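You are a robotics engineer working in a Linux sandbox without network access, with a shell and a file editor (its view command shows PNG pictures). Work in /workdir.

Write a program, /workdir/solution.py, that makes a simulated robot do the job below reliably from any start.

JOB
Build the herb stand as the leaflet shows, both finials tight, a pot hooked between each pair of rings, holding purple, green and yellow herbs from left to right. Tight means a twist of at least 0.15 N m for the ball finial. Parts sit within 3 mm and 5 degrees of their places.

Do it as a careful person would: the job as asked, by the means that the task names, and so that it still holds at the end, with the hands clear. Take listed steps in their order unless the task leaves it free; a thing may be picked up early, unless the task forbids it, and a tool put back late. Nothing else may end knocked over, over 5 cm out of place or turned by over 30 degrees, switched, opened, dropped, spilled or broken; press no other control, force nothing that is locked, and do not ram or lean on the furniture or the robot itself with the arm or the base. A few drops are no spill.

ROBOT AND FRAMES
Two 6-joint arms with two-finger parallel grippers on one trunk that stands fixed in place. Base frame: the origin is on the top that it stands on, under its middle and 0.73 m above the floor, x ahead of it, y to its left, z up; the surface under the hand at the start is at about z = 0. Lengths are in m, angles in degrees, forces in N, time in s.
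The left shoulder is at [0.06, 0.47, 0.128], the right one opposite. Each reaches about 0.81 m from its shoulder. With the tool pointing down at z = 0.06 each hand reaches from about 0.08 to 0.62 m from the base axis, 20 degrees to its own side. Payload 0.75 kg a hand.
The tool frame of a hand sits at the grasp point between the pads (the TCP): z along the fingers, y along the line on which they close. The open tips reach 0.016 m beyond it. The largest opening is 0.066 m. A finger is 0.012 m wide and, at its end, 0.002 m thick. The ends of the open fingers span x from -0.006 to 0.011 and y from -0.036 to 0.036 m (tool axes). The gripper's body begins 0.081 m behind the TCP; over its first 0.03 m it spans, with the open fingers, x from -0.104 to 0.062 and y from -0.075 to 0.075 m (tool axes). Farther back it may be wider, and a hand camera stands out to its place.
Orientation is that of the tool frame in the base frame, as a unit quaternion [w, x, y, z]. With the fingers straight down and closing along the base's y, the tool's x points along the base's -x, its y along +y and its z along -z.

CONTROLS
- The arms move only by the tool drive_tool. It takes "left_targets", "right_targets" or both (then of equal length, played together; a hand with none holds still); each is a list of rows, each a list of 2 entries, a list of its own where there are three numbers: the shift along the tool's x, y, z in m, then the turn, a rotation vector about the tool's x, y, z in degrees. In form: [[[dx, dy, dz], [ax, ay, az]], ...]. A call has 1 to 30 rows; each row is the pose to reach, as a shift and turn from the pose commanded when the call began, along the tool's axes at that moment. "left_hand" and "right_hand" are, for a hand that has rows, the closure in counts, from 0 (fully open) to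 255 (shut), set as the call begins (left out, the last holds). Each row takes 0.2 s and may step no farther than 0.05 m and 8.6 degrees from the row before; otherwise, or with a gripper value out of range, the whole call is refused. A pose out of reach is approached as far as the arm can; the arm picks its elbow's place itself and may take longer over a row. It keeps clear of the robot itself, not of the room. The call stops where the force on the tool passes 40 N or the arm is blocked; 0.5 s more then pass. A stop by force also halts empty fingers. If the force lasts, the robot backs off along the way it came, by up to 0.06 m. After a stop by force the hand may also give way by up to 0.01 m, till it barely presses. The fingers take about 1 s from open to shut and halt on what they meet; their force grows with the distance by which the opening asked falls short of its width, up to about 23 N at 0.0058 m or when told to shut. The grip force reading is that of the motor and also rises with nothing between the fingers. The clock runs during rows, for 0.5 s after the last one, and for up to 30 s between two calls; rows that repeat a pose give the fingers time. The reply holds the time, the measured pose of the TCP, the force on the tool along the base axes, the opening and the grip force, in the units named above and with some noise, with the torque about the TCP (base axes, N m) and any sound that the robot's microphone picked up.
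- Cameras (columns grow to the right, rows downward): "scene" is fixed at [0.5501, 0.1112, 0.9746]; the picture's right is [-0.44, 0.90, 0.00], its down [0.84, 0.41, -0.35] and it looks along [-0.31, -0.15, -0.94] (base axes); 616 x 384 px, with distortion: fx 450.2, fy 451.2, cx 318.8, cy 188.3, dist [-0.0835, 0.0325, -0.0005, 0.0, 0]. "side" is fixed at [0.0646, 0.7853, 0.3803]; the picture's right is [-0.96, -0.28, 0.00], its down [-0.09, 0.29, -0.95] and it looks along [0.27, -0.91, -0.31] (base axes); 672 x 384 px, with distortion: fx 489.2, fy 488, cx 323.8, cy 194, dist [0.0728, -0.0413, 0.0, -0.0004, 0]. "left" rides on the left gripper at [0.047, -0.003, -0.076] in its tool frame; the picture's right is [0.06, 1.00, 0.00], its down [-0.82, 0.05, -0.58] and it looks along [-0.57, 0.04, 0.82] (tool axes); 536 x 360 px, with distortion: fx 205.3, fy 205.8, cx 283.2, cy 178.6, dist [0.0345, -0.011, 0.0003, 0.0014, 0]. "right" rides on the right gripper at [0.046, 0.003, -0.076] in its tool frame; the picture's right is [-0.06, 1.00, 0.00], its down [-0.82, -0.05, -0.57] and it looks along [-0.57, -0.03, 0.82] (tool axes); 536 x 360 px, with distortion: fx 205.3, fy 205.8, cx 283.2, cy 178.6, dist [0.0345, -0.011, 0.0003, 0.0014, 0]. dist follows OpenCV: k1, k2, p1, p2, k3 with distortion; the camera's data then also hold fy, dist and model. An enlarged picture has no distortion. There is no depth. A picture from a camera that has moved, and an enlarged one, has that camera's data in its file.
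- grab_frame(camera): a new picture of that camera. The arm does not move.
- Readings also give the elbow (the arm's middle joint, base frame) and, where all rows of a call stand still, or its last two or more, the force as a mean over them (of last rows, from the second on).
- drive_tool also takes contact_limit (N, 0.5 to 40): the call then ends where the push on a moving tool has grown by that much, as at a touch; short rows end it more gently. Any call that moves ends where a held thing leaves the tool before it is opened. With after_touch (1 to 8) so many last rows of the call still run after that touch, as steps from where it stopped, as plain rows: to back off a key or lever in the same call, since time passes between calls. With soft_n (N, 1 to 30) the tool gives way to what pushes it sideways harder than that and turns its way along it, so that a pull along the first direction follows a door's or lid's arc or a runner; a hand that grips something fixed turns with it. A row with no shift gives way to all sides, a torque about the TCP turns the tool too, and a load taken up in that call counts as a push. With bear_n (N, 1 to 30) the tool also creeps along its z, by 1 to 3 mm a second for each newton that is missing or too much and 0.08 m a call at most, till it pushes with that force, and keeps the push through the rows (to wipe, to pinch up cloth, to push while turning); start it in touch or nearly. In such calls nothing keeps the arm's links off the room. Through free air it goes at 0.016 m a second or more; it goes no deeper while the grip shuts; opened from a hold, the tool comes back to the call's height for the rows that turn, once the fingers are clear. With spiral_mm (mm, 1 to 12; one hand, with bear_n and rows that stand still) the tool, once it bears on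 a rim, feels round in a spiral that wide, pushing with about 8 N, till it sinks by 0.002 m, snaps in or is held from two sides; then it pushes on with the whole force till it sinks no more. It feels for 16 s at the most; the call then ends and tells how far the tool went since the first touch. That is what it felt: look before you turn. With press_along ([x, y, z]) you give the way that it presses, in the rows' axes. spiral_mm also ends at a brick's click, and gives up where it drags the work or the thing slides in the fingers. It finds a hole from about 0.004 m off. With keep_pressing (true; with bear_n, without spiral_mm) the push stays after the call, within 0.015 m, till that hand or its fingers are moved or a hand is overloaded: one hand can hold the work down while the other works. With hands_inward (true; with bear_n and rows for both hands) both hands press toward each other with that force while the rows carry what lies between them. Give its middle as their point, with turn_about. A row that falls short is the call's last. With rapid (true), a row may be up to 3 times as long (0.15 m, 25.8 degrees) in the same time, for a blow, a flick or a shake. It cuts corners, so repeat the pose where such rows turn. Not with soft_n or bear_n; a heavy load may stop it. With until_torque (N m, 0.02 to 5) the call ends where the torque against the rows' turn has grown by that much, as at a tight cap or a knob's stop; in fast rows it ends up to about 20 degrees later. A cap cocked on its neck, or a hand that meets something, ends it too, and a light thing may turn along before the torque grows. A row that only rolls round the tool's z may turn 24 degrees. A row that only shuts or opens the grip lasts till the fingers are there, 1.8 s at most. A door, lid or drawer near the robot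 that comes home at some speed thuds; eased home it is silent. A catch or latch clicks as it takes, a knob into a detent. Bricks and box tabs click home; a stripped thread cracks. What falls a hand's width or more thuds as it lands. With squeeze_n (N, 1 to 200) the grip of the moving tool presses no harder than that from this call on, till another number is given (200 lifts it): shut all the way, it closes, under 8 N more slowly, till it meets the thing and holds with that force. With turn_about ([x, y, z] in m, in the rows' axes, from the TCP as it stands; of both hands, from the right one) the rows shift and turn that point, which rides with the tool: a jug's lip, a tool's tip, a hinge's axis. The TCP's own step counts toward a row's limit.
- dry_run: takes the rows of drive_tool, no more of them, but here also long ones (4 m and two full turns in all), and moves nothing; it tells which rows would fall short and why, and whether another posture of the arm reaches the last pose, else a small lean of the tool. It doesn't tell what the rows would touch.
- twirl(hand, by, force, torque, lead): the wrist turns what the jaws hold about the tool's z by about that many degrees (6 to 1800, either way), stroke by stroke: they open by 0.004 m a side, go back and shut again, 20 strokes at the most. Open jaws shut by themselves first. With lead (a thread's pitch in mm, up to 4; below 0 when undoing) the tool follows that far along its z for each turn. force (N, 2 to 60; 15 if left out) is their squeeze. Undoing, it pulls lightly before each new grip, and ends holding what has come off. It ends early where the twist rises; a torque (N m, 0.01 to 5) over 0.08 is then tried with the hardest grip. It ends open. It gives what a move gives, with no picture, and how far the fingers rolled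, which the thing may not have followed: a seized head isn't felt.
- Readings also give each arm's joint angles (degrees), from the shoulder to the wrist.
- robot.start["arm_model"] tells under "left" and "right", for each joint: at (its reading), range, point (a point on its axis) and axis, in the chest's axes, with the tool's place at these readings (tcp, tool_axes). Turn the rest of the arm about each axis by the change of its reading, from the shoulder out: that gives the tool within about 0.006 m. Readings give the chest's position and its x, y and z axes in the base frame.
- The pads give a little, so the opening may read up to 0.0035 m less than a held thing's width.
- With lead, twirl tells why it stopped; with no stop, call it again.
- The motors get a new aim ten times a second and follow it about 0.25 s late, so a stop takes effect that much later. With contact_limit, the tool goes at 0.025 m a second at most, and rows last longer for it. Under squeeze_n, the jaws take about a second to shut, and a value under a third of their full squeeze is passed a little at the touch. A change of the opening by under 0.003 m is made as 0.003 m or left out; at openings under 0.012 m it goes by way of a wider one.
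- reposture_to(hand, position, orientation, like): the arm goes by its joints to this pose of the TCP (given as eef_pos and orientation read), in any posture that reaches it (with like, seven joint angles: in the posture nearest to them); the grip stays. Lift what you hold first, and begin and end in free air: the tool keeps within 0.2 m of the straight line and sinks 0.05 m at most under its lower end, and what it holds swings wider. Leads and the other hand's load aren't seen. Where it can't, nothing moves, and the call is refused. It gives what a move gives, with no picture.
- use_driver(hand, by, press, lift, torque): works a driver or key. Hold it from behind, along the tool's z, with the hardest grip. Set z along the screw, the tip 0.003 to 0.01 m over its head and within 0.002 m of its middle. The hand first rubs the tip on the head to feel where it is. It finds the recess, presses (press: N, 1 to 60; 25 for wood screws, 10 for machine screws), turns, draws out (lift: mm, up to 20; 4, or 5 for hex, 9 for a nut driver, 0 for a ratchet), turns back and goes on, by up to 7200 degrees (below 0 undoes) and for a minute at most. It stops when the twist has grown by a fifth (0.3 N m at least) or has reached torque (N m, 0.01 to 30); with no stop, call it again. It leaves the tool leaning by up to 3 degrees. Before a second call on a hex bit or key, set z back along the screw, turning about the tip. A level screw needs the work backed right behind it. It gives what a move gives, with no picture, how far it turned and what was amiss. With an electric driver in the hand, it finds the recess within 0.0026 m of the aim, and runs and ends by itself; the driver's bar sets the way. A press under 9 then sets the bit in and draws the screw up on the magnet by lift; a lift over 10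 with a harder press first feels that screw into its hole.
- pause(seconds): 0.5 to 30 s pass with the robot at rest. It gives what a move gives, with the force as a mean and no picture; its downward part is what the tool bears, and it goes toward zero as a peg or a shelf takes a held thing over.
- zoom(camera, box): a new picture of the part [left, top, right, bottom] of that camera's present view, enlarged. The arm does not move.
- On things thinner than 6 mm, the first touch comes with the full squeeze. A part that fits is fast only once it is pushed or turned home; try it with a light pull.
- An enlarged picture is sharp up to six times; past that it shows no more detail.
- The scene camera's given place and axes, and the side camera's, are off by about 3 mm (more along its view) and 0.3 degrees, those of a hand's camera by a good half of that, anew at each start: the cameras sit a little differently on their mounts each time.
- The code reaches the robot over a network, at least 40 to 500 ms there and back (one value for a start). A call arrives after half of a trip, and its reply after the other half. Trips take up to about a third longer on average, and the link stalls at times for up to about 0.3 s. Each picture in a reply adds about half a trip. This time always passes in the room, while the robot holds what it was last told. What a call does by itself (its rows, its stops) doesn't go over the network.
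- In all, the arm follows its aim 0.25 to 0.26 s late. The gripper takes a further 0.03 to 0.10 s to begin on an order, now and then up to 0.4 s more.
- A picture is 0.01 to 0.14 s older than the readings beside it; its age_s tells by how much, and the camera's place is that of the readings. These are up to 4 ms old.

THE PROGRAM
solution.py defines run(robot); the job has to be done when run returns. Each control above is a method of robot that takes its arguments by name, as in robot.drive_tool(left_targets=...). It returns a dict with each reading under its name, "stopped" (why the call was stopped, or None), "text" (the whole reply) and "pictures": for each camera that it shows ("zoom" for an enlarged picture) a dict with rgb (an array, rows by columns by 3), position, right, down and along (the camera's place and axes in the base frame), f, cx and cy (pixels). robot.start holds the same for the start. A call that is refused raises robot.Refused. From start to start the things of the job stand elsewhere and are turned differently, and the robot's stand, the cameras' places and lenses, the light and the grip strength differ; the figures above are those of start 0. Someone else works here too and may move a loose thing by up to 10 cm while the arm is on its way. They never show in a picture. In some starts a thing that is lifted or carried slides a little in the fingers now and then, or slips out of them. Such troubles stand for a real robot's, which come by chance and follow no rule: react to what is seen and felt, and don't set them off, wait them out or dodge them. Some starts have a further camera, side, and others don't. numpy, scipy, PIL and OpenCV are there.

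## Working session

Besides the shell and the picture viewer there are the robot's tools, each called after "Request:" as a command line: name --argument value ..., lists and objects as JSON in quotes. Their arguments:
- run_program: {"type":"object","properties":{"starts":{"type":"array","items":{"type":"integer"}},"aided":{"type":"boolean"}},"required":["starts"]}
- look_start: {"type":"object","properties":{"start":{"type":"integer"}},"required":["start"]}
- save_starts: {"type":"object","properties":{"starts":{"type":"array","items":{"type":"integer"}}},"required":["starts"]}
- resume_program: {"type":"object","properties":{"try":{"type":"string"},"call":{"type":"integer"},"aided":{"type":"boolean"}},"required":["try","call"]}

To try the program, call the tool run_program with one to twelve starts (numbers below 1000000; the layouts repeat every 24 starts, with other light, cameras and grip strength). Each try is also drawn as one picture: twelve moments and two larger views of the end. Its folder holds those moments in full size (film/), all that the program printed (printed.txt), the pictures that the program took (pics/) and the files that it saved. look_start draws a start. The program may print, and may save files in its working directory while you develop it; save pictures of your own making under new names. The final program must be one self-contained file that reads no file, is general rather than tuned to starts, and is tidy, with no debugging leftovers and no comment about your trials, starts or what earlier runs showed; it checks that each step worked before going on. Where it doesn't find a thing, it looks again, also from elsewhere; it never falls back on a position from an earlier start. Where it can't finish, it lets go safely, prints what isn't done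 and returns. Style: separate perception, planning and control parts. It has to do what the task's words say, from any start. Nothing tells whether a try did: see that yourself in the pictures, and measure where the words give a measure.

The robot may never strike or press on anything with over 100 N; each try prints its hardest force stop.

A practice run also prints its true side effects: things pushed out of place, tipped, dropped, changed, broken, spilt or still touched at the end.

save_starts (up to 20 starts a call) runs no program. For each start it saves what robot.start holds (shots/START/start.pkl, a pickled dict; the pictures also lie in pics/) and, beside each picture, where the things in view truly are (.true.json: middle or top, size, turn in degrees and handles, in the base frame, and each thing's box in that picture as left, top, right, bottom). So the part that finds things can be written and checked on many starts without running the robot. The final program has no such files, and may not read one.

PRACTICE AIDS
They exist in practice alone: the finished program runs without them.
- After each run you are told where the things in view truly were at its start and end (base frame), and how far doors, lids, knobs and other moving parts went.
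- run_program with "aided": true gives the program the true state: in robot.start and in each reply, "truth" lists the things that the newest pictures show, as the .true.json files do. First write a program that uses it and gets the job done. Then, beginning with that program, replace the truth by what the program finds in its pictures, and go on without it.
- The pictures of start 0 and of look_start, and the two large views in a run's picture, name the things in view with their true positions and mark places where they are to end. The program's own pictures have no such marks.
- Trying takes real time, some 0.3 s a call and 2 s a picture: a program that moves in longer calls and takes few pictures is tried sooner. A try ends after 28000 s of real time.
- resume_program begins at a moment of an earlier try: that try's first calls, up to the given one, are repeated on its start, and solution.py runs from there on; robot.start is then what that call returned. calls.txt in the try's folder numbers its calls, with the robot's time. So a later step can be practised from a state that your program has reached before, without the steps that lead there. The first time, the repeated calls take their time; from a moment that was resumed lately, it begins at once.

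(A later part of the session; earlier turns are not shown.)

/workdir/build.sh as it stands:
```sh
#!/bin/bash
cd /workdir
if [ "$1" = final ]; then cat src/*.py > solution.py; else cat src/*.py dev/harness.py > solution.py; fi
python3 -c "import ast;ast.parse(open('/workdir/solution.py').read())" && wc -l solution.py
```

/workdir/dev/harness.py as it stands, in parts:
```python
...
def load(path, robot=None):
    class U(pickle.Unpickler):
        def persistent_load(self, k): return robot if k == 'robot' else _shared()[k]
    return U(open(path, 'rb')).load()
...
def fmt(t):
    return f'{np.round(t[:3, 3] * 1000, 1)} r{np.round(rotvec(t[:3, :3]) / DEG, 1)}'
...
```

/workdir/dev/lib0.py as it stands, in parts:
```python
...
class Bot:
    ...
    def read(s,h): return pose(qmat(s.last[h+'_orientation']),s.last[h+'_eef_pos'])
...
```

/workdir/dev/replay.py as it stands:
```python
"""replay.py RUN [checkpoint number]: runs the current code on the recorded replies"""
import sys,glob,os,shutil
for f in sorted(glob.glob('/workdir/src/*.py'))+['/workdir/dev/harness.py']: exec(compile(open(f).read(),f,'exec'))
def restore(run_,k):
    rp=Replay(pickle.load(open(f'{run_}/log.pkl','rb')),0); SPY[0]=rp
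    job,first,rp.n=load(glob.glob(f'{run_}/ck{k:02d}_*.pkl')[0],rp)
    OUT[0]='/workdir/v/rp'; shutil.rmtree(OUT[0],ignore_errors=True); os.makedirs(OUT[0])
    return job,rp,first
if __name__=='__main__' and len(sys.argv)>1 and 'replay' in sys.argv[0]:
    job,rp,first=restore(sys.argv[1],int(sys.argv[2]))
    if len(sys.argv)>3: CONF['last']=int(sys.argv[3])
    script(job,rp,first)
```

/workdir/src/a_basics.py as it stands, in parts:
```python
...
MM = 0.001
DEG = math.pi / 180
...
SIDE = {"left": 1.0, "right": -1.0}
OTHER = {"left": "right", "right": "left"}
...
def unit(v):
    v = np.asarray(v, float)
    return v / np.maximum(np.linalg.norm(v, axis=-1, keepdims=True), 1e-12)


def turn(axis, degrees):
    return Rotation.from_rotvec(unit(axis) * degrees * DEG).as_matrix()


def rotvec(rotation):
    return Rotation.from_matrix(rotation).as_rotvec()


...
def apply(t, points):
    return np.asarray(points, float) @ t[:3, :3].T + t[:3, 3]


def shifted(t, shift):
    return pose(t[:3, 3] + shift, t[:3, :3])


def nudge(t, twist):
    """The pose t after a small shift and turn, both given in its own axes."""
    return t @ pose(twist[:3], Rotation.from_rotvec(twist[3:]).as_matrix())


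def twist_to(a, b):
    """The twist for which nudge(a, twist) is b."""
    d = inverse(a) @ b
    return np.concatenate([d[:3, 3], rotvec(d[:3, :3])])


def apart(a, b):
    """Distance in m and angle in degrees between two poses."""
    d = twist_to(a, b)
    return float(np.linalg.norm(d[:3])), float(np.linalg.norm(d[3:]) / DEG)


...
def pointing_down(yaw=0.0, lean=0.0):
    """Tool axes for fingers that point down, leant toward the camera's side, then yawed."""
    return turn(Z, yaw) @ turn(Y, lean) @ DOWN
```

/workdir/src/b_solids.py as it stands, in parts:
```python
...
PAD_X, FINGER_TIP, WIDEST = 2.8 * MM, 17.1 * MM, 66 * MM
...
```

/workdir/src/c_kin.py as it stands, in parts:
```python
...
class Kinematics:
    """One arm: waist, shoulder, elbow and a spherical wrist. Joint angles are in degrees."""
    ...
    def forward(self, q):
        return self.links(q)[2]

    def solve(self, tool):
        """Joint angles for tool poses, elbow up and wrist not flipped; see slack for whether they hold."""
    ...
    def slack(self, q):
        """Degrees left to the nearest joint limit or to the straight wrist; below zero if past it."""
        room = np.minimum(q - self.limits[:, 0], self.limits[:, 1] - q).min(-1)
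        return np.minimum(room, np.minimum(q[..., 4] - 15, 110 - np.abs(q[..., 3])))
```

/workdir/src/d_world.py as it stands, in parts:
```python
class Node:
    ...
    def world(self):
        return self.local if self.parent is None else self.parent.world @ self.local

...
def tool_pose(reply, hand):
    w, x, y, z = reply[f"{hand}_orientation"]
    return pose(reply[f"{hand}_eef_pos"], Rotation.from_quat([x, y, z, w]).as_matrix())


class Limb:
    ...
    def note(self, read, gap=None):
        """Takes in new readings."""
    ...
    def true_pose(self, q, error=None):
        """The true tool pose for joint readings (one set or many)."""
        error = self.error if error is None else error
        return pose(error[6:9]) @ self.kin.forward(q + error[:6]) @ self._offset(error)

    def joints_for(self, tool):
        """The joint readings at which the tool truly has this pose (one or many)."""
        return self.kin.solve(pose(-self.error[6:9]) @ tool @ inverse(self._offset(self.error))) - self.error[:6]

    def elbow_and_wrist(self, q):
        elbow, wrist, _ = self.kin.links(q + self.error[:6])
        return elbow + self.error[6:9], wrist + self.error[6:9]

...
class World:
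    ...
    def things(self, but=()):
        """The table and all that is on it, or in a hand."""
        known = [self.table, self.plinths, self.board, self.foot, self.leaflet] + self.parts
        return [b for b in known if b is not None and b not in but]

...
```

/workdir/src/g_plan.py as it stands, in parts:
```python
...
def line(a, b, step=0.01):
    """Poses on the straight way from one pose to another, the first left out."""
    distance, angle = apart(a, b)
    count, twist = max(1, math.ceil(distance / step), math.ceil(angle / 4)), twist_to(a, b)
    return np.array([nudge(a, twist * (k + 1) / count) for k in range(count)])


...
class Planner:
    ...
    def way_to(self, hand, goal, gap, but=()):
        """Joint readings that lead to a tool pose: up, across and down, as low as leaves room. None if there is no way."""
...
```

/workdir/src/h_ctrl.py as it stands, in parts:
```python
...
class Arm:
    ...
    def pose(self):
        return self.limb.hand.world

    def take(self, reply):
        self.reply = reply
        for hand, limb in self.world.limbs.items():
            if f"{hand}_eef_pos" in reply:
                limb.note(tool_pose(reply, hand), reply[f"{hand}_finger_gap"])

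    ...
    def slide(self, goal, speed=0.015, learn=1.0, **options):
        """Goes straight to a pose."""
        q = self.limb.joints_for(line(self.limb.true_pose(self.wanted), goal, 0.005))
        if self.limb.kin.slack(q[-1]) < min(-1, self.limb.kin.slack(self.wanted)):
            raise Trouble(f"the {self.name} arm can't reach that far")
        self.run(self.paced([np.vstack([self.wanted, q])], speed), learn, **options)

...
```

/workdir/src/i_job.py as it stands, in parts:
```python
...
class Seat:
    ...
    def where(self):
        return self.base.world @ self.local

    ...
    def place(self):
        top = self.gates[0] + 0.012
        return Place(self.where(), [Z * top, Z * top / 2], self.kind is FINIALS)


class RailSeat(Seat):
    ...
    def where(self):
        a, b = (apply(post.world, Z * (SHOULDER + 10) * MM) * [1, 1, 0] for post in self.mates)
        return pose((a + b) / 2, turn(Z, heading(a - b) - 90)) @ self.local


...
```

```bash
cd /workdir; cat > dev/t8.py <<'E'
import sys; sys.argv=['x']+sys.argv[1:]
exec(open('/workdir/dev/replay.py').read())
def load_log(run_):
    log=pickle.load(open(run_+'/log.pkl','rb')); st=pickle.load(open(glob.glob('/workdir/shots/0/start.pkl')[0],'rb'))
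    return log,st
def jac(kin,q):
    T=kin.forward(q); J=[]
    for k in range(6):
        T2=kin.forward(q+np.eye(6)[k]*1e-3); J.append(np.r_[T2[:3,3]-T[:3,3],rotvec(T2[:3,:3]@T[:3,:3].T)]/(1e-3*DEG))
    return np.array(J).T
if __name__=='__main__' and len(sys.argv)>1:
  log,st=load_log(sys.argv[1]); kin=Kinematics(st['arm_model']['left'],st['chest position']); C=tool_pose(st,'left')
  for n,name,kw,r in log[:int(sys.argv[2])]:
    if 'left_targets' in kw: t=kw['left_targets'][-1]; C=nudge(C,np.r_[t[0],np.array(t[1])*DEG])
    q=np.array(r['left_joint angles'])[kin.USED]; tau=jac(kin,q).T@np.r_[r['left_ft_force'],r['left_torque']]
    print(n,name[:5],r['t'],'q',q,'c-q',kin.solve(C)-q,'tau',tau)
  print(log[5][3]['text'])
E
python3 dev/t8.py runs/011_start0 32 | sed 's/  */ /g'
```

```text
1 drive 2.8 q [51.4 13.2 73.7 -0.2 94.1 51.1] c-q [ 0. -0.09 -0.04 0.22 0.02 -0.04] tau [-0.25 -0.19 -0.56 -0.1 -0.29 -0.01]
2 drive 3.9 q [48.4 11.7 73.7 -0.1 95.2 48.6] c-q [-0.16 -1. 0.21 0.1 0.19 -0.36] tau [ 0.08 0.55 -1.29 0.11 -1.44 -0. ]
3 pause 5.0 q [48.4 11.7 73.7 -0.1 95.4 48.5] c-q [-0.16 -1. 0.21 0.1 -0.01 -0.26] tau [ 0.21 0.76 -0.45 0.14 -0.9 0.02]
4 pause 6.6 q [48.4 11.7 73.7 -0.1 95.4 48.5] c-q [-0.16 -1. 0.21 0.1 -0.01 -0.26] tau [-0.36 0.21 -0.78 -0.13 -0.83 0.01]
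5 pause 10.3 q [48.4 11.6 73.7 -0.1 95.4 48.5] c-q [-0.16 -0.9 0.21 0.1 -0.01 -0.26] tau [ 0.38 0.25 -0.71 0.21 -0.83 0.04]
6 drive 11.9 q [48.4 11.5 73.5 -0.1 95.9 48.5] c-q [-0.16 -0.8 0.41 0.1 -0.51 -0.26] tau [ 0.22 0.16 -0.69 0.11 -0.54 0.02]
7 drive 13.5 q [48.4 11.5 73.9 -0.1 95.4 48.5] c-q [-0.16 -0.8 0.01 0.1 -0.01 -0.26] tau [-0.05 -0.17 -2.2 -0.01 -1.53 -0.01]
8 drive 15.2 q [48.4 11.5 73.6 -0.1 95.7 48.4] c-q [-0.16 -0.8 0.31 0.1 -0.31 -0.16] tau [ 0.25 -0.63 -2.15 0.14 -1.25 0.02]
9 drive 16.8 q [48.4 11.4 73.5 -0.1 95.6 48.4] c-q [-0.16 -0.7 0.41 0.1 -0.21 -0.16] tau [ 0.37 -0.22 -1.85 0.19 -1.23 -0.04]
10 drive 18.4 q [48.4 11.4 73.2 -0.1 95.8 48.4] c-q [-0.16 -0.7 0.71 0.1 -0.41 -0.16] tau [ 0.11 -0.25 -1.52 0.02 -0.92 -0.01]
11 drive 20.0 q [48.4 11.4 73.3 -0.1 95.8 48.4] c-q [-0.16 -0.7 0.61 0.1 -0.41 -0.16] tau [-0.14 -0.39 -1.7 -0.09 -1.02 -0. ]
12 drive 21.7 q [48.4 11.4 73.5 -0.1 95.6 48.4] c-q [-0.16 -0.7 0.41 0.1 -0.21 -0.16] tau [ 0.24 -0.56 -1.91 0.12 -1.06 -0.01]
13 drive 23.3 q [48.4 11.4 73.4 -0.1 95.7 48.4] c-q [-0.16 -0.7 0.51 0.1 -0.31 -0.16] tau [ 0.18 -0.53 -1.73 0.12 -0.96 -0.02]
14 drive 24.9 q [48.4 11.3 73.5 -0.1 95.6 48.4] c-q [-0.16 -0.6 0.41 0.1 -0.21 -0.16] tau [-0.04 -0.42 -1.74 0. -1.04 -0.01]
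15 drive 26.5 q [48.3 10.9 73.8 -0.2 95.5 48.4] c-q [-0.19 -0.78 0.41 0.26 -0.24 -0.4 ] tau [ 0.1 0.16 -1.72 -0.01 -1.33 -0.01]
16 drive 28.2 q [48.1 10.7 74.1 0.3 95.2 47.7] c-q [-0.13 -0.85 0.31 -0.01 -0.13 0.07] tau [-0.19 0.05 -2.04 -0.14 -1.55 -0.01]
17 drive 29.8 q [48.1 10.6 73.7 0. 95.5 48.2] c-q [ 0.03 -0.8 0.55 -0.05 -0.36 0.04] tau [-0.27 -0.15 -1.88 -0.2 -1.29 -0.07]
18 drive 31.4 q [48.2 10.5 74. 0. 95.2 48.3] c-q [ 0.05 -0.58 0.4 -0.03 -0.1 -0.1 ] tau [-0.42 -0.14 -1.69 -0.21 -1.13 -0.02]
19 drive 33.1 q [48.3 10.5 73.9 -0.1 95.6 48.1] c-q [ 0.01 -0.43 0.45 0.08 -0.38 0. ] tau [ 0.19 0.04 -1.35 0.07 -0.98 -0. ]
20 drive 34.7 q [48.2 10.5 74. 0.2 95.3 48.1] c-q [ 0.09 -0.29 0.38 -0.11 -0.26 0.07] tau [ 0.21 -0.41 -1.83 0.06 -1.11 0.02]
21 pause 37.4 q [48.2 10.5 74.1 0.2 95.3 48.1] c-q [ 0.09 -0.29 0.28 -0.11 -0.26 0.07] tau [ 0.22 -0.32 -1.53 0.05 -0.93 -0.05]
22 drive 38.4 q [48.2 10.5 75.3 0.2 94.1 48.1] c-q [ 0.09 -0.38 0.16 -0.11 -0.05 0.07] tau [ 0.25 -0.31 -1.53 0.09 -0.9 0.03]
23 drive 39.4 q [48.2 10.5 76.2 0.2 93.2 48.1] c-q [ 0.09 -0.45 0.32 -0.11 -0.13 0.07] tau [-0.45 -0.51 -1.71 -0.26 -0.93 0. ]
24 drive 40.4 q [48.2 10.5 77.2 0.2 92.3 48.1] c-q [ 0.09 -0.5 0.34 -0.11 -0.21 0.07] tau [-0.21 -0.07 -1.32 -0.12 -0.87 0.03]
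25 drive 41.5 q [48.2 10.5 78.2 0.2 91.4 48.1] c-q [ 0.09 -0.53 0.35 -0.11 -0.28 0.07] tau [ 0.06 -0.63 -1.67 0.01 -0.83 0. ]
26 drive 42.5 q [48.2 10.4 79.1 0.2 90.4 48.1] c-q [ 0.09 -0.45 0.43 -0.11 -0.24 0.06] tau [ 0.13 -0.39 -1.45 0.06 -0.77 0.02]
27 drive 43.5 q [48.2 10.4 80.2 0.2 89.4 48.1] c-q [ 0.09 -0.45 0.28 -0.11 -0.19 0.06] tau [ 0.35 -0.21 -1.35 0.15 -0.79 0.01]
28 drive 45.4 q [48.2 10.4 73.6 0.2 95.5 48.1] c-q [ 0.09 -0.19 0.78 -0.11 -0.46 0.07] tau [-0.07 -0.53 -1.22 -0.06 -0.55 0.02]
29 drive 48.0 q [48.2 10.4 80. 0.2 89.5 48.1] c-q [ 0.09 -0.45 0.48 -0.11 -0.29 0.06] tau [ 0.1 -0.29 -1.39 0.03 -0.81 -0.01]
30 drive 49.8 q [48.2 10.4 73.9 0.2 95.3 48.1] c-q [ 0.09 -0.19 0.48 -0.11 -0.26 0.07] tau [-0.1 -0.62 -1.23 -0.07 -0.52 -0.04]
31 drive 51.4 q [48.2 10.3 74.3 0.2 95.1 48.1] c-q [-0. -0.24 0.3 -0.11 -0.12 -0.02] tau [ 0.29 -0.55 -1.54 0.12 -0.81 -0.02]
32 drive 53.0 q [48.2 10.3 74.3 0.2 95.3 48. ] c-q [-0.1 -0.4 0.51 -0.11 -0.37 -0.01] tau [-0.35 -0.11 -1.16 -0.19 -0.75 -0.02]
t: 11.9
left_eef_pos: [0.3354, 0.1608, 0.2361]
left_orientation: [-0.004, -0.001, 1.0, 0.007]
left_ft_force: [1.8, -2.9, 0.8]
left_torque: [0.1, 0.08, 0.02]
left_finger_gap: 0.066
left_finger_force: 0.1
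left_joint angles: [48.4, 11.5, 0.0, 73.5, -0.1, 95.9, 48.5]
left_elbow: [0.1389, 0.3811, 0.41]
right_eef_pos: [0.339, -0.401, 0.3003]
right_orientation: [-0.003, 0.0, 1.0, 0.007]
right_ft_force: [1.1, 0.6, -1.2]
right_torque: [0.01, -0.07, -0.02]
right_finger_gap: 0.066
right_finger_force: 0.1
right_joint angles: [13.3, -12.1, 0.0, 89.4, 0.9, 102.9, 13.5]
right_elbow: [0.0562, -0.4711, 0.434]
left joints allow a turn about the tool's z of: [220.0, -120.0]
chest position: [-0.0, -0.0, 0.1279]
chest axes: [[1.0, 0.0, 0.0], [0.0, 1.0, 0.0], [0.0, 0.0, 1.0]]
```

```bash
cd /workdir; cat > dev/script.py <<'E'
def script(job,spy,first):
    arm=job.arms['left']; limb=arm.limb; kin=limb.kin
    job.arms['right'].slide(pose((.34,-.4,.3),pointing_down()),.03)
    def raw(aims,**o):
        rows=[[t[:3].tolist(),(t[3:]/DEG).tolist()] for t in (twist_to(arm.command,a) for a in aims)]
        arm.take(spy.drive_tool(left_targets=rows,**o)); arm.command=aims[-1]
    def show(tag,G):
        d=(limb.read[:3,3]-G[:3,3])*1000
        print(f'{tag:10s} d {d} c-q {kin.solve(arm.command)-np.array(arm.reply["left_joint angles"])[kin.USED]} F {arm.reply["left_ft_force"]}')
    G=pose((.335,.162,.24),pointing_down(0,0)); C=G
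    raw(list(line(arm.command,G,.02))); show('arrive',G)
    mode=int(os.getcwd().split('start')[-1])
    if mode==0:
        for k in range(6): raw([C]*(1,1,3,3,10,10)[k]); show('hold',G)
        for k in range(6): raw([shifted(C,Z*MM*s) for s in [8,8]+list(np.linspace(7,0,15))]); show('slowz',G)
        for k in range(6): raw([shifted(C,Z*MM*s) for s in [8,8,8,0]]); show('fastz',G)
        for k in range(6): raw([shifted(C,Z*MM*s) for s in [8,8,8,0,0,0,0]]); show('fastz+hold',G)
        for k in range(6): raw([shifted(C,Z*MM*8)]*2); raw([shifted(C,Z*MM*s) for s in [4,0]]); show('twocalls',G)
    else:
        R=unit(G[:3,3]*[1,1,0]-kin.shoulder*[1,1,0]); T=np.cross(Z,R)
        for k in range(6): raw([shifted(C,R*MM*s) for s in [8,8,5,2,0]]); show('radial',G)
        for k in range(6): raw([shifted(C,T*MM*s) for s in [8,8,5,2,0]]); show('tangent',G)
        for k in range(6): raw([shifted(C,(T+R+Z)*MM*s) for s in [8,8,5,2,0]]); show('diag',G)
        q=kin.solve(C)
        for k in range(6): raw([kin.forward(q+s*np.array([1,-1.5,-1.5,1.5,1.5,1.5])) for s in [1,1,1,.6,.3,.1,0]]); show('joints',G)
        for k in range(10): C=shifted(C,-T*MM*.5); raw([C]); show('step t',G)
        for k in range(10): C=shifted(C,-R*MM*.5); raw([C]); show('step r',G)
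E
./build.sh
```

```text
1712 solution.py
```

Request:
run_program --starts '[0,24]'

```text
start 0: the program ran to its end; ended at 71 s after 38 calls; force stops 0; side effects: none; picture: runs/012_start0/film.png
truly, at the start (base frame, m): name plate middle [0.425, 0.017, 0.026], turned -90.0 degrees; square post middle [0.39, -0.208, 0.086], turned -90.0 degrees; square rail middle [0.214, 0.017, 0.026], turned -90.0 degrees; hanging pot middle [0.37, 0.321, 0.049], turned -69.0 degrees; round rail middle [0.156, 0.017, 0.024], turned -90.0 degrees; purple lavender bunch middle [0.142, -0.242, 0.06], turned 77.0 degrees; yellow camomile bunch middle [0.403, -0.287, 0.06], turned -136.0 degrees; hanging pot middle [0.261, 0.337, 0.049], turned -90.0 degrees; green basil bunch middle [0.229, -0.338, 0.06], turned -76.0 degrees; square post middle [0.39, 0.242, 0.086], turned -90.0 degrees; hanging pot middle [0.216, 0.242, 0.049], turned -90.0 degrees; ball finial middle [0.316, 0.257, 0.021], turned 81.0 degrees; ball finial middle [0.31, -0.208, 0.027], turned -90.0 degrees; herb stand foot middle [0.31, 0.017, 0.032], turned -90.0 degrees; white work board middle [0.29, 0.017, 0.017], turned -90.0 degrees; leaflet middle [0.59, -0.017, 0.133], turned -90.0 degrees
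truly, at the end (base frame, m): name plate middle [0.425, 0.017, 0.026], turned -90.0 degrees; square post middle [0.39, -0.208, 0.086], turned -90.0 degrees; square rail middle [0.214, 0.017, 0.026], turned -90.0 degrees; hanging pot middle [0.37, 0.321, 0.049], turned -69.0 degrees; round rail middle [0.156, 0.017, 0.024], turned -90.0 degrees; purple lavender bunch middle [0.142, -0.242, 0.06], turned 77.0 degrees; yellow camomile bunch middle [0.403, -0.287, 0.06], turned -136.0 degrees; hanging pot middle [0.261, 0.337, 0.049], turned -90.0 degrees; green basil bunch middle [0.229, -0.338, 0.06], turned -76.0 degrees; square post middle [0.39, 0.242, 0.086], turned -90.0 degrees; hanging pot middle [0.216, 0.242, 0.049], turned -90.0 degrees; ball finial middle [0.316, 0.257, 0.021], turned 81.0 degrees; ball finial middle [0.31, -0.208, 0.027], turned -90.0 degrees; herb stand foot middle [0.31, 0.017, 0.032], turned -90.0 degrees; white work board middle [0.29, 0.017, 0.017], turned -90.0 degrees; leaflet middle [0.59, -0.017, 0.133], turned -90.0 degrees

start 24: the program ran to its end; ended at 73 s after 46 calls; force stops 0; side effects: none; picture: runs/012_start24/film.png
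truly, at the start (base frame, m): name plate middle [0.425, 0.017, 0.026], turned -90.0 degrees; square post middle [0.39, -0.208, 0.086], turned -90.0 degrees; square rail middle [0.214, 0.017, 0.026], turned -90.0 degrees; hanging pot middle [0.37, 0.321, 0.049], turned -69.0 degrees; round rail middle [0.156, 0.017, 0.024], turned -90.0 degrees; purple lavender bunch middle [0.142, -0.242, 0.06], turned 77.0 degrees; yellow camomile bunch middle [0.403, -0.287, 0.06], turned -136.0 degrees; hanging pot middle [0.261, 0.337, 0.049], turned -90.0 degrees; green basil bunch middle [0.229, -0.338, 0.06], turned -76.0 degrees; square post middle [0.39, 0.242, 0.086], turned -90.0 degrees; hanging pot middle [0.216, 0.242, 0.049], turned -90.0 degrees; ball finial middle [0.316, 0.257, 0.021], turned 81.0 degrees; ball finial middle [0.31, -0.208, 0.027], turned -90.0 degrees; herb stand foot middle [0.31, 0.017, 0.032], turned -90.0 degrees; white work board middle [0.29, 0.017, 0.017], turned -90.0 degrees; leaflet middle [0.59, -0.017, 0.133], turned -90.0 degrees
truly, at the end (base frame, m): name plate middle [0.425, 0.017, 0.026], turned -90.0 degrees; square post middle [0.39, -0.208, 0.086], turned -90.0 degrees; square rail middle [0.214, 0.017, 0.026], turned -90.0 degrees; hanging pot middle [0.37, 0.321, 0.049], turned -69.0 degrees; round rail middle [0.156, 0.017, 0.024], turned -90.0 degrees; purple lavender bunch middle [0.142, -0.242, 0.06], turned 77.0 degrees; yellow camomile bunch middle [0.403, -0.287, 0.06], turned -136.0 degrees; hanging pot middle [0.261, 0.337, 0.049], turned -90.0 degrees; green basil bunch middle [0.229, -0.338, 0.06], turned -76.0 degrees; square post middle [0.39, 0.242, 0.086], turned -90.0 degrees; hanging pot middle [0.216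, 0.242, 0.049], turned -90.0 degrees; ball finial middle [0.316, 0.257, 0.021], turned 81.0 degrees; ball finial middle [0.31, -0.208, 0.027], turned -90.0 degrees; herb stand foot middle [0.31, 0.017, 0.032], turned -90.0 degrees; white work board middle [0.29, 0.017, 0.017], turned -90.0 degrees; leaflet middle [0.59, -0.017, 0.133], turned -90.0 degrees
```

```bash
cd /workdir; cat runs/012_start*/dev.txt | grep -v "^   \[" | sed 's/  */ /g' | cut -c1-150
```

```text
arrive d [ 1.5 -2.6 -6.4] c-q [-0.16 -1. 0.21 0.1 0.09 -0.26] F [3.4, -4.0, -0.8]
hold d [ 1.3 -2.4 -6.2] c-q [-0.16 -1. 0.21 0.1 -0.01 -0.26] F [2.8, -3.4, -0.2]
hold d [ 1.3 -2.3 -6. ] c-q [-0.16 -1. 0.21 0.1 -0.01 -0.26] F [2.3, -3.3, -0.4]
hold d [ 1.2 -2.4 -5.9] c-q [-0.16 -1. 0.21 0.1 -0.01 -0.26] F [3.4, -3.6, -0.5]
hold d [ 1.2 -2.3 -5.7] c-q [-0.16 -0.9 0.21 0.1 -0.01 -0.26] F [2.4, -2.8, -0.1]
hold d [ 1. -2. -5.2] c-q [-0.16 -0.9 0.21 0.1 -0.01 -0.26] F [2.7, -2.8, 0.4]
hold d [ 0.9 -1.8 -4.8] c-q [-0.16 -0.8 0.21 0.1 -0.01 -0.26] F [1.7, -2.6, -0.4]
slowz d [ 0.8 -1.9 -3. ] c-q [-0.16 -0.7 0.41 0.1 -0.31 -0.26] F [4.0, -4.3, 2.1]
slowz d [ 0.7 -1.7 -3.4] c-q [-0.16 -0.7 0.21 0.1 -0.11 -0.26] F [3.9, -3.7, 2.5]
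slowz d [ 0.9 -1.7 -1.9] c-q [-0.16 -0.6 0.41 0.1 -0.21 -0.26] F [4.1, -5.2, 2.8]
slowz d [ 0.7 -1.3 -1.4] c-q [-0.16 -0.6 0.41 0.1 -0.31 -0.26] F [4.5, -4.0, 2.4]
slowz d [ 0.7 -1.3 -1.7] c-q [-0.16 -0.5 0.31 0.2 -0.21 -0.16] F [3.2, -4.2, 3.1]
slowz d [ 0.3 -0.8 -1.7] c-q [-0.16 -0.5 0.31 0.2 -0.31 -0.16] F [3.6, -4.3, 2.6]
fastz d [ 0.4 -0.9 -1.2] c-q [-0.16 -0.4 0.41 0.2 -0.31 -0.16] F [3.5, -4.4, 2.8]
fastz d [ 0.5 -1. 0.6] c-q [-0.16 -0.4 0.61 0.2 -0.41 -0.16] F [2.9, -3.8, 2.0]
fastz d [ 0.5 -0.8 -0.8] c-q [-0.16 -0.4 0.41 0.2 -0.31 -0.16] F [4.4, -4.0, 2.5]
fastz d [ 0. -0.7 -2. ] c-q [-0.16 -0.4 0.11 0.2 -0.21 -0.16] F [3.4, -4.3, 3.6]
fastz d [ 0.4 -0.8 -0.7] c-q [-0.16 -0.4 0.31 0.2 -0.31 -0.16] F [2.8, -3.5, 2.5]
fastz d [ 0.8 -1.3 0.9] c-q [-0.16 -0.4 0.61 0.2 -0.41 -0.16] F [2.5, -2.3, 3.4]
fastz+hold d [ 0.6 -0.9 0.2] c-q [-0.16 -0.4 0.51 0.2 -0.31 -0.16] F [3.1, -4.6, 2.4]
fastz+hold d [ 0.9 -1. 0.2] c-q [-0.06 -0.4 0.51 0.2 -0.31 -0.06] F [1.2, -3.4, 2.4]
fastz+hold d [ 0.6 -0.7 -0.4] c-q [-0.06 -0.3 0.41 0.2 -0.31 -0.06] F [2.7, -3.3, 2.6]
fastz+hold d [ 0.7 -0.8 0.1] c-q [-0.06 -0.3 0.41 0.2 -0.31 -0.06] F [3.2, -4.2, 2.9]
fastz+hold d [ 0.7 -0.9 2.1] c-q [-0.06 -0.3 0.81 0.2 -0.51 -0.06] F [1.8, -2.0, 3.2]
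fastz+hold d [ 0.2 -0.3 0. ] c-q [-0.06 -0.3 0.31 0.2 -0.41 -0.06] F [3.0, -3.1, 3.8]
twocalls d [ 0.6 -0.9 2.6] c-q [-0.06 -0.3 0.91 0.2 -0.61 -0.06] F [2.6, -3.0, 2.0]
twocalls d [ 0.5 -0.5 0.5] c-q [-0.06 -0.3 0.41 0.2 -0.31 -0.06] F [2.5, -3.1, 2.1]
twocalls d [ 0.2 -0.2 -0.4] c-q [-0.06 -0.3 0.21 0.2 -0.31 -0.06] F [3.7, -4.7, 3.7]
twocalls d [ 0.4 -0.6 1.3] c-q [-0.06 -0.3 0.51 0.2 -0.41 -0.06] F [3.4, -3.6, 3.5]
twocalls d [ 0.3 -0.2 0. ] c-q [-0.06 -0.2 0.31 0.2 -0.31 -0.06] F [3.1, -4.0, 2.1]
twocalls d [ 0.6 -0.7 0.5] c-q [-0.06 -0.2 0.41 0.2 -0.21 -0.06] F [3.2, -4.3, 3.3]
calls 38 t 70.7 real 46 {'drive_tool': 45}
arrive d [-0.6 1. 0.6] c-q [-0.05 0.16 -0.09 0.3 -0.17 -0.05] F [-4.2, 4.3, -2.8]
radial d [ 1.9 -1.8 -4.5] c-q [-0.05 -1.24 0.91 0.3 -0.67 -0.15] F [5.5, -5.6, 2.6]
radial d [ 1.8 -1.8 -5. ] c-q [-0.05 -1.24 0.71 0.3 -0.57 -0.15] F [5.5, -6.6, 2.8]
radial d [ 1.5 -1.5 -4.5] c-q [-0.05 -1.14 0.71 0.3 -0.67 -0.15] F [5.3, -6.3, 3.0]
radial d [ 2. -2. -5.] c-q [-0.15 -1.24 0.81 0.3 -0.57 -0.15] F [5.5, -6.0, 2.7]
radial d [ 2.1 -2. -5.2] c-q [-0.15 -1.34 0.91 0.3 -0.57 -0.15] F [4.8, -6.3, 3.7]
radial d [ 2.2 -2.2 -5.6] c-q [-0.15 -1.34 0.91 0.3 -0.57 -0.25] F [5.4, -5.1, 3.5]
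tangent d [ 1.8 -1.9 -5.5] c-q [-0.15 -1.24 0.71 0.3 -0.47 -0.25] F [3.9, -3.9, 1.4]
tangent d [ 2.9 -0.7 -5.4] c-q [ 0.05 -1.14 0.61 0.3 -0.47 -0.05] F [4.7, -4.5, 1.3]
tangent d [ 3. -0.1 -5.1] c-q [ 0.15 -1.14 0.61 0.3 -0.47 0.05] F [1.9, -2.7, -0.3]
tangent d [ 2.5 -0.7 -4.8] c-q [ 0.05 -1.14 0.61 0.3 -0.47 -0.05] F [2.4, -1.2, -0.7]
tangent d [ 2.3 -0.7 -4.6] c-q [-0.05 -1.04 0.61 0.3 -0.47 -0.05] F [4.2, -4.9, 1.9]
tangent d [ 2.1 -0.7 -4.5] c-q [-0.05 -1.04 0.51 0.3 -0.47 -0.15] F [3.4, -3.2, 0.0]
diag d [ 2.9 -1. -5. ] c-q [ 0.15 -1.24 0.61 0.1 -0.37 0.15] F [5.5, -6.0, 2.4]
diag d [ 2.6 -1. -4.8] c-q [ 0.15 -1.14 0.71 0.1 -0.47 0.25] F [5.6, -6.0, 2.7]
diag d [ 2.6 -1.1 -5.5] c-q [ 0.15 -1.14 0.51 0.1 -0.37 0.15] F [5.2, -6.8, 1.7]
diag d [ 3.1 -0.7 -5.7] c-q [ 0.15 -1.14 0.51 0.1 -0.27 0.25] F [5.7, -6.2, 2.6]
diag d [ 2.8 -1.4 -4.3] c-q [ 0.15 -1.24 0.91 0.1 -0.57 0.15] F [6.0, -6.4, 2.5]
diag d [ 2. -1.4 -6. ] c-q [ 0.05 -1.14 0.41 0.1 -0.27 0.15] F [5.6, -4.8, 3.1]
joints d [-1.5 -0.9 4.4] c-q [-0.25 0.46 0.21 0.1 -0.07 -0.15] F [1.7, -0.8, 2.5]
joints d [-1.2 -0.5 3.6] c-q [-0.25 0.26 0.41 0.2 -0.27 -0.35] F [-1.5, 1.2, -1.4]
joints d [-0.5 -0.2 5.3] c-q [-0.05 0.36 0.61 -0. -0.27 -0.05] F [-0.3, 0.7, 0.8]
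joints d [-1. -1. 5.2] c-q [-0.15 0.26 0.61 -0. -0.27 -0.05] F [0.1, -0.4, 1.2]
joints d [-1.3 -0.6 5.7] c-q [-0.15 0.36 0.61 -0.1 -0.47 -0.05] F [1.1, 0.0, 1.9]
joints d [-0.4 -0.3 5. ] c-q [-0.05 0.46 0.41 -0. -0.07 0.15] F [0.0, 0.1, 2.2]
step t d [-0.1 0.1 4.4] c-q [ 0.02 0.36 0.31 0.1 -0.07 0.22] F [0.9, -0.9, 1.8]
step t d [0. 0.2 3.7] c-q [ 0.09 0.36 0.3 0.1 -0.07 0.29] F [-1.8, 3.1, 0.0]
step t d [-0.3 -0.1 3.6] c-q [ 0.06 0.26 0.3 0.1 -0.07 0.36] F [1.8, -0.2, 2.0]
step t d [-0.5 -0.3 3.4] c-q [ 0.13 0.26 0.3 0.1 -0.07 0.33] F [0.9, -1.0, 3.0]
step t d [-1.3 -1. 3.3] c-q [-0. 0.26 0.2 0.2 -0.07 0.3 ] F [-2.2, 2.3, -0.6]
step t d [-1.6 -1.3 3.1] c-q [ 0.07 0.26 0.2 0.2 -0.07 0.27] F [0.6, 0.1, 2.1]
step t d [-2.7 -1.9 2.8] c-q [-0.06 0.27 0.2 0.2 -0.07 0.24] F [1.4, -1.5, 2.3]
step t d [-2.7 -1.8 2.6] c-q [ 0.01 0.27 0.2 0.2 -0.07 0.31] F [1.2, -1.8, 2.0]
step t d [-2.8 -1.8 2.4] c-q [ 0.08 0.27 0.1 0.2 -0.07 0.38] F [0.6, -0.8, 1.6]
step t d [-4.1 -3. 2.4] c-q [-0.05 0.27 0.1 0.2 -0.07 0.25] F [1.1, -1.9, 2.1]
step r d [-4.2 -2.9 2.2] c-q [-0.05 0.16 0.24 0.2 -0.11 0.25] F [1.4, -1.0, 1.3]
step r d [-4.2 -2.3 0.9] c-q [-0.05 0.06 0.19 0.2 -0.14 0.25] F [2.7, -2.5, 2.8]
step r d [-4.3 -2.2 0.8] c-q [-0.05 -0.05 0.23 0.2 -0.18 0.25] F [2.5, -2.3, 2.6]
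step r d [-4.3 -2.2 0.6] c-q [-0.05 -0.15 0.37 0.2 -0.22 0.25] F [2.4, -2.5, 1.6]
step r d [-4.4 -2.1 0.5] c-q [-0.05 -0.25 0.52 0.2 -0.26 0.25] F [1.8, -2.8, 1.6]
step r d [-4.7 -1.8 -0.2] c-q [-0.05 -0.36 0.56 0.2 -0.3 0.25] F [2.6, -3.8, 2.7]
step r d [-4.8 -1.8 -0.3] c-q [-0.05 -0.46 0.6 0.2 -0.34 0.25] F [3.2, -2.8, 2.2]
step r d [-5.3 -1.6 -1.3] c-q [-0.05 -0.57 0.54 0.2 -0.28 0.25] F [3.3, -3.1, 2.7]
step r d [-5.5 -1.2 -2.2] c-q [-0.05 -0.67 0.49 0.2 -0.32 0.25] F [3.1, -4.2, 3.2]
step r d [-6. -0.7 -3.6] c-q [-0.05 -0.77 0.33 0.2 -0.15 0.25] F [4.6, -5.9, 3.4]
calls 46 t 72.9 real 48 {'drive_tool': 47}
```

```bash
cd /workdir; cat > src/h_ctrl.py <<'E'

# ======================================================================================
# Control: driving an arm
# ======================================================================================

class Trouble(Exception):
    """A step did not go as planned; it may be tried anew."""


class Slipped(Trouble):
    """The part has left the hand."""


class Arm:
    """Drives one arm to true poses.

    Each joint trails its aim by a sag, and by its friction times a drag that goes from -1 to 1
    with the way the joint last moved. Both are followed from the readings while the arm is free.
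    """

    FRICTION = np.array([0.12, 0.65, 0.35, 0.15, 0.25, 0.25])

    def __init__(self, robot, world, planner, name):
        self.robot, self.world, self.planner, self.name = robot, world, planner, name
        self.limb = world.limbs[name]
        self.command, self.wanted, self.free = self.limb.read, self.limb.q, True
        self.sag, self.drag = np.zeros(6), np.zeros(6)
        self.reply = robot.start

    @property
    def pose(self):
        return self.limb.hand.world

    @property
    def aim(self):
        return self.limb.kin.solve(self.command)

    def take(self, reply):
        self.reply = reply
        for hand, limb in self.world.limbs.items():
            limb.note(tool_pose(reply, hand), reply[f"{hand}_finger_gap"])

    def observe(self, dragged=False):
        """Splits how far the joints trail into sag and drag; the drag is known for the joints that just moved."""
        lag = self.aim - self.limb.q
        self.drag = np.where(dragged, self.drag, np.clip((lag - self.sag) / self.FRICTION, -1, 1))
        self.sag, self.wanted = lag - self.FRICTION * self.drag, self.limb.q

    def resume(self):
        """Takes up the command anew after the robot has changed it by itself."""
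        self.wanted, self.free = self.limb.q, False
        self.command = self.limb.kin.forward(self.wanted + self.sag + self.FRICTION * self.drag)
        if "is now the measured one" in self.reply["text"]:
            self.command = self.limb.read

    def play(self, aims, **options):
        """Sends aims for the joints as rows."""
        poses = list(self.limb.kin.forward(np.array(aims)))
        if apart(self.command, poses[0])[0] > 0.045 or apart(self.command, poses[0])[1] > 8:
            poses[:1] = line(self.command, poses[0], 0.03)
        while poses:
            twists = [twist_to(self.command, p) for p in poses[:30]]
            twists = list(itertools.takewhile(lambda t: np.linalg.norm(t[3:]) < 150 * DEG, twists))
            rows = [[t[:3].tolist(), (t[3:] / DEG).tolist()] for t in twists]
            self.take(self.robot.drive_tool(**{f"{self.name}_targets": rows}, **options))
            self.command, poses = poses[len(rows) - 1], poses[len(rows):]
            if self.reply["stopped"]:
                self.resume()
            if self.limb.held is not None and self.limb.gap < self.limb.held.grasp.width * 0.4 - 0.0005:
                raise Slipped(f"the {self.limb.held.name} has left the {self.name} hand")
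            if self.reply["stopped"]:
                raise Trouble(f"the {self.name} arm was stopped: {self.reply['stopped']}")

    def run(self, path, free=True, **options):
        """Moves through joint readings; free tells that the hand touches nothing at the end."""
        if self.free:
            self.observe()
        aims, stroke = [], np.zeros(6)
        for q in path:
            step, self.wanted = q - self.wanted, q
            self.drag = np.clip(self.drag + step / 0.15, -1, 1)
            stroke = np.where(stroke * step < 0, step, stroke + step)
            aims.append(q + self.sag + self.FRICTION * self.drag)
        self.free = False
        self.play(aims, **options)
        if free:
            self.free = True
            self.observe(np.abs(stroke) > 0.5)

    def paced(self, legs, speed=0.03):
        """Rows along legs of joint readings, which slow down at the end of each leg."""
        rows = []
        for leg in legs:
            tools = self.limb.kin.forward(leg)
            steps = [apart(a, b) for a, b in zip(tools, tools[1:])]
            marks = np.cumsum([0] + [max(distance / speed, angle / 6, 1e-6) for distance, angle in steps])
            if marks[-1] > 0.01:
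                count = math.ceil(marks[-1])
                at = np.linspace(0, marks[-1], count + 1)[1:]
                at = np.r_[at[:-1], marks[-1] - np.array([0.4, 0]) * marks[-1] / count]
                rows += list(np.array([np.interp(at, marks, joint) for joint in leg.T]).T)
        return rows or [legs[-1][-1]]

    def closure(self, gap):
        return {} if gap is None else {f"{self.name}_hand": int(round(255 * (1 - min(gap / WIDEST, 1))))}

    def travel(self, goal, gap=None, but=()):
        """Goes to a pose by a way that is clear of all things."""
        way = self.planner.way_to(self.name, goal, max(gap or 0, self.limb.gap), but)
        if way is None:
            raise Trouble(f"the {self.name} arm has no clear way")
        self.run(self.paced(way), **self.closure(gap))

    @property
    def meant(self):
        """The pose that the hand would have if nothing were in its way."""
        return self.pose if self.free else self.limb.true_pose(self.wanted)

    def slide(self, goal, speed=0.015, free=True, **options):
        """Goes straight to a pose."""
        q = self.limb.joints_for(np.concatenate([self.meant[None], line(self.meant, goal, 0.005)]))
        if self.limb.kin.slack(q[-1]) < min(-1, self.limb.kin.slack(q[0])):
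            raise Trouble(f"the {self.name} arm can't reach that far")
        self.run(self.paced([q], speed), free, **options)

    def miss(self, goal, points):
        """How far points that ride with the tool are from where they would be at the goal: across, and in height."""
        off = apply(self.pose, points) - apply(goal, points)
        return np.linalg.norm(off[:, :2], axis=1).max(), np.abs(off[:, 2]).max()

    def _trim(self, goal, points):
        """The turn of the wrist's joints, which move in the finest steps, that puts the points over their places."""
        limb, steps = self.limb, np.eye(6)[3:]
        now = apply(self.pose, points)
        gain = np.array([(apply(limb.true_pose(limb.q + 0.1 * s), points) - now)[:, :2].ravel() / 0.1 for s in steps]).T
        off = (apply(goal, points) - now)[:, :2].ravel()
        return np.linalg.solve(gain.T @ gain + (0.2 * MM) ** 2 * np.eye(3), gain.T @ off) @ steps

    def settle(self, goal, points, tolerance, leeway=2 * MM):
        """Comes down on a pose again and again, so that friction always acts alike, till the points are in place."""
        limb, q = self.limb, self.limb.joints_for(goal)
        rise = limb.joints_for(shifted(goal, Z * 0.007)) - q
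        way = np.where(rise < 0, -1, 1)
        for attempt in range(8):
            off = limb.elbow_and_wrist(q)[1] - limb.elbow_and_wrist(limb.q)[1]
            rough = np.linalg.norm(off[:2]) > 1.6 * MM or self.miss(goal, points)[1] > leeway
            back = way * np.maximum(np.abs(rise), [0.4 * rough, 0, 0, 0.6, 0.8, 0.7])
            self.observe()
            moving = np.abs(back) > 0.3
            self.drag = np.where(moving, -way, self.drag)
            step = (q - limb.q) * (1 if attempt < 2 else 0.7) if rough else self._trim(goal, points) * (1 if attempt < 4 else 0.7)
            aim = limb.q + step + self.sag + self.FRICTION * self.drag
            self.play([aim + back * share for share in (1, 1, 0.5, 0.2, 0)])
            self.free = True
            self.observe(moving)
            across, height = self.miss(goal, points)
            if across < tolerance and height < leeway:
                break

    def grip(self, gap, **options):
        """Opens or shuts the fingers where the hand is."""
        self.play([self.aim] * 5, **self.closure(gap), **options)
E
cat > dev/script.py <<'E'
def script(job,spy,first):
    mode=int(os.getcwd().split('start')[-1]); h='left' if mode%2==0 else 'right'; s=SIDE[h]
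    arm=job.arms[h]; limb=arm.limb; kin=limb.kin
    job.arms[OTHER[h]].slide(pose((.34,-s*.4,.3),pointing_down()),.03)
    def show(tag,G,pts):
        o=(apply(arm.pose,pts)-apply(G,pts))*1000
        print(f'{tag:10s} {o[0]} {o[1] if len(o)==2 else ""} r {rotvec(arm.pose[:3,:3]@G[:3,:3].T)/DEG} sag {arm.sag} drag {arm.drag.round(1)}')
    play=arm.play
    def p2(*a,**k):
        play(*a,**k)
        if cur: show('   try',*cur)
    arm.play=p2
    sq=np.array([(x,y,.09) for x in (-.007,.007) for y in (-.007,.007)]); rail=np.array([(.145,0,.01),(-.145,0,.01)])
    for G,pts in ((pose((.335,s*.162,.23),pointing_down(0,0)),sq),(pose((.335,s*.0,.22),pointing_down(s*90,s*0)@turn(Y,-20)),rail),(pose((.33,s*.13,.23),pointing_down(s*90,0)@turn(Y,-30)),sq),(pose((.18,0,.14),pointing_down(s*90,0)@turn(Y,-30)),rail)):
        cur=None; print('pose',fmt(G),limb.joints_for(G))
        arm.travel(shifted(G,Z*.02)); show('arrive',shifted(G,Z*.02),pts)
        for k in range(2):
            cur=None; arm.slide(G); show('slide',G,pts)
            cur=(G,pts); arm.settle(G,pts,.3*MM); cur=None
            arm.take(spy.pause(seconds=2)); show('pause',G,pts)
            arm.slide(shifted(arm.pose,-Z*.005),.003); show('down5',shifted(G,-Z*.005),pts)
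            arm.slide(shifted(arm.pose,-Z*.02),.004); show('down25',shifted(G,-Z*.025),pts)
            G=shifted(G,(.002,-.001,0)); arm.slide(shifted(G,Z*.015)); show('up',shifted(G,Z*.015),pts)
E
./build.sh
```

```text
1758 solution.py
```

Request:
run_program --starts '[0,1]'

```text
start 0: the program ran to its end; ended at 45 s after 27 calls; force stops 0; side effects: none; picture: runs/013_start0/film.png
truly, at the start (base frame, m): name plate middle [0.425, 0.017, 0.026], turned -90.0 degrees; square post middle [0.39, -0.208, 0.086], turned -90.0 degrees; square rail middle [0.214, 0.017, 0.026], turned -90.0 degrees; hanging pot middle [0.37, 0.321, 0.049], turned -69.0 degrees; round rail middle [0.156, 0.017, 0.024], turned -90.0 degrees; purple lavender bunch middle [0.142, -0.242, 0.06], turned 77.0 degrees; yellow camomile bunch middle [0.403, -0.287, 0.06], turned -136.0 degrees; hanging pot middle [0.261, 0.337, 0.049], turned -90.0 degrees; green basil bunch middle [0.229, -0.338, 0.06], turned -76.0 degrees; square post middle [0.39, 0.242, 0.086], turned -90.0 degrees; hanging pot middle [0.216, 0.242, 0.049], turned -90.0 degrees; ball finial middle [0.316, 0.257, 0.021], turned 81.0 degrees; ball finial middle [0.31, -0.208, 0.027], turned -90.0 degrees; herb stand foot middle [0.31, 0.017, 0.032], turned -90.0 degrees; white work board middle [0.29, 0.017, 0.017], turned -90.0 degrees; leaflet middle [0.59, -0.017, 0.133], turned -90.0 degrees
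truly, at the end (base frame, m): name plate middle [0.425, 0.017, 0.026], turned -90.0 degrees; square post middle [0.39, -0.208, 0.086], turned -90.0 degrees; square rail middle [0.214, 0.017, 0.026], turned -90.0 degrees; hanging pot middle [0.37, 0.321, 0.049], turned -69.0 degrees; round rail middle [0.156, 0.017, 0.024], turned -90.0 degrees; purple lavender bunch middle [0.142, -0.242, 0.06], turned 77.0 degrees; yellow camomile bunch middle [0.403, -0.287, 0.06], turned -136.0 degrees; hanging pot middle [0.261, 0.337, 0.049], turned -90.0 degrees; green basil bunch middle [0.229, -0.338, 0.06], turned -76.0 degrees; square post middle [0.39, 0.242, 0.086], turned -90.0 degrees; hanging pot middle [0.216, 0.242, 0.049], turned -90.0 degrees; ball finial middle [0.316, 0.257, 0.021], turned 81.0 degrees; ball finial middle [0.31, -0.208, 0.027], turned -90.0 degrees; herb stand foot middle [0.31, 0.017, 0.032], turned -90.0 degrees; white work board middle [0.29, 0.017, 0.017], turned -90.0 degrees; leaflet middle [0.59, -0.017, 0.133], turned -90.0 degrees

start 1: the program ran to its end; ended at 42 s after 25 calls; force stops 0; side effects: none; picture: runs/013_start1/film.png
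truly, at the start (base frame, m): name plate middle [0.375, -0.033, 0.026], turned -90.0 degrees; square post middle [0.34, -0.258, 0.086], turned -90.0 degrees; square rail middle [0.154, -0.06, 0.026], turned 88.0 degrees; hanging pot middle [0.316, 0.281, 0.049], turned 31.0 degrees; round rail middle [0.106, -0.033, 0.024], turned -90.0 degrees; purple lavender bunch middle [0.194, -0.376, 0.06], turned -176.0 degrees; yellow camomile bunch middle [0.334, -0.382, 0.06], turned 61.0 degrees; hanging pot middle [0.211, 0.287, 0.049], turned -90.0 degrees; green basil bunch middle [0.097, -0.297, 0.06], turned -82.0 degrees; square post middle [0.34, 0.192, 0.086], turned -90.0 degrees; hanging pot middle [0.166, 0.192, 0.049], turned -90.0 degrees; ball finial middle [0.26, 0.192, 0.027], turned -90.0 degrees; ball finial middle [0.26, -0.258, 0.027], turned -90.0 degrees; herb stand foot middle [0.26, -0.033, 0.032], turned -90.0 degrees; white work board middle [0.24, -0.033, 0.017], turned -90.0 degrees; leaflet middle [0.521, 0.057, 0.133], turned -89.0 degrees
truly, at the end (base frame, m): name plate middle [0.375, -0.033, 0.026], turned -90.0 degrees; square post middle [0.34, -0.258, 0.086], turned -90.0 degrees; square rail middle [0.154, -0.06, 0.026], turned 88.0 degrees; hanging pot middle [0.316, 0.281, 0.049], turned 31.0 degrees; round rail middle [0.106, -0.033, 0.024], turned -90.0 degrees; purple lavender bunch middle [0.194, -0.376, 0.06], turned -176.0 degrees; yellow camomile bunch middle [0.334, -0.382, 0.06], turned 61.0 degrees; hanging pot middle [0.211, 0.287, 0.049], turned -90.0 degrees; green basil bunch middle [0.097, -0.297, 0.06], turned -82.0 degrees; square post middle [0.34, 0.192, 0.086], turned -90.0 degrees; hanging pot middle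 [0.166, 0.192, 0.049], turned -90.0 degrees; ball finial middle [0.26, 0.192, 0.027], turned -90.0 degrees; ball finial middle [0.26, -0.258, 0.027], turned -90.0 degrees; herb stand foot middle [0.26, -0.033, 0.032], turned -90.0 degrees; white work board middle [0.24, -0.033, 0.017], turned -90.0 degrees; leaflet middle [0.521, 0.057, 0.133], turned -89.0 degrees
```

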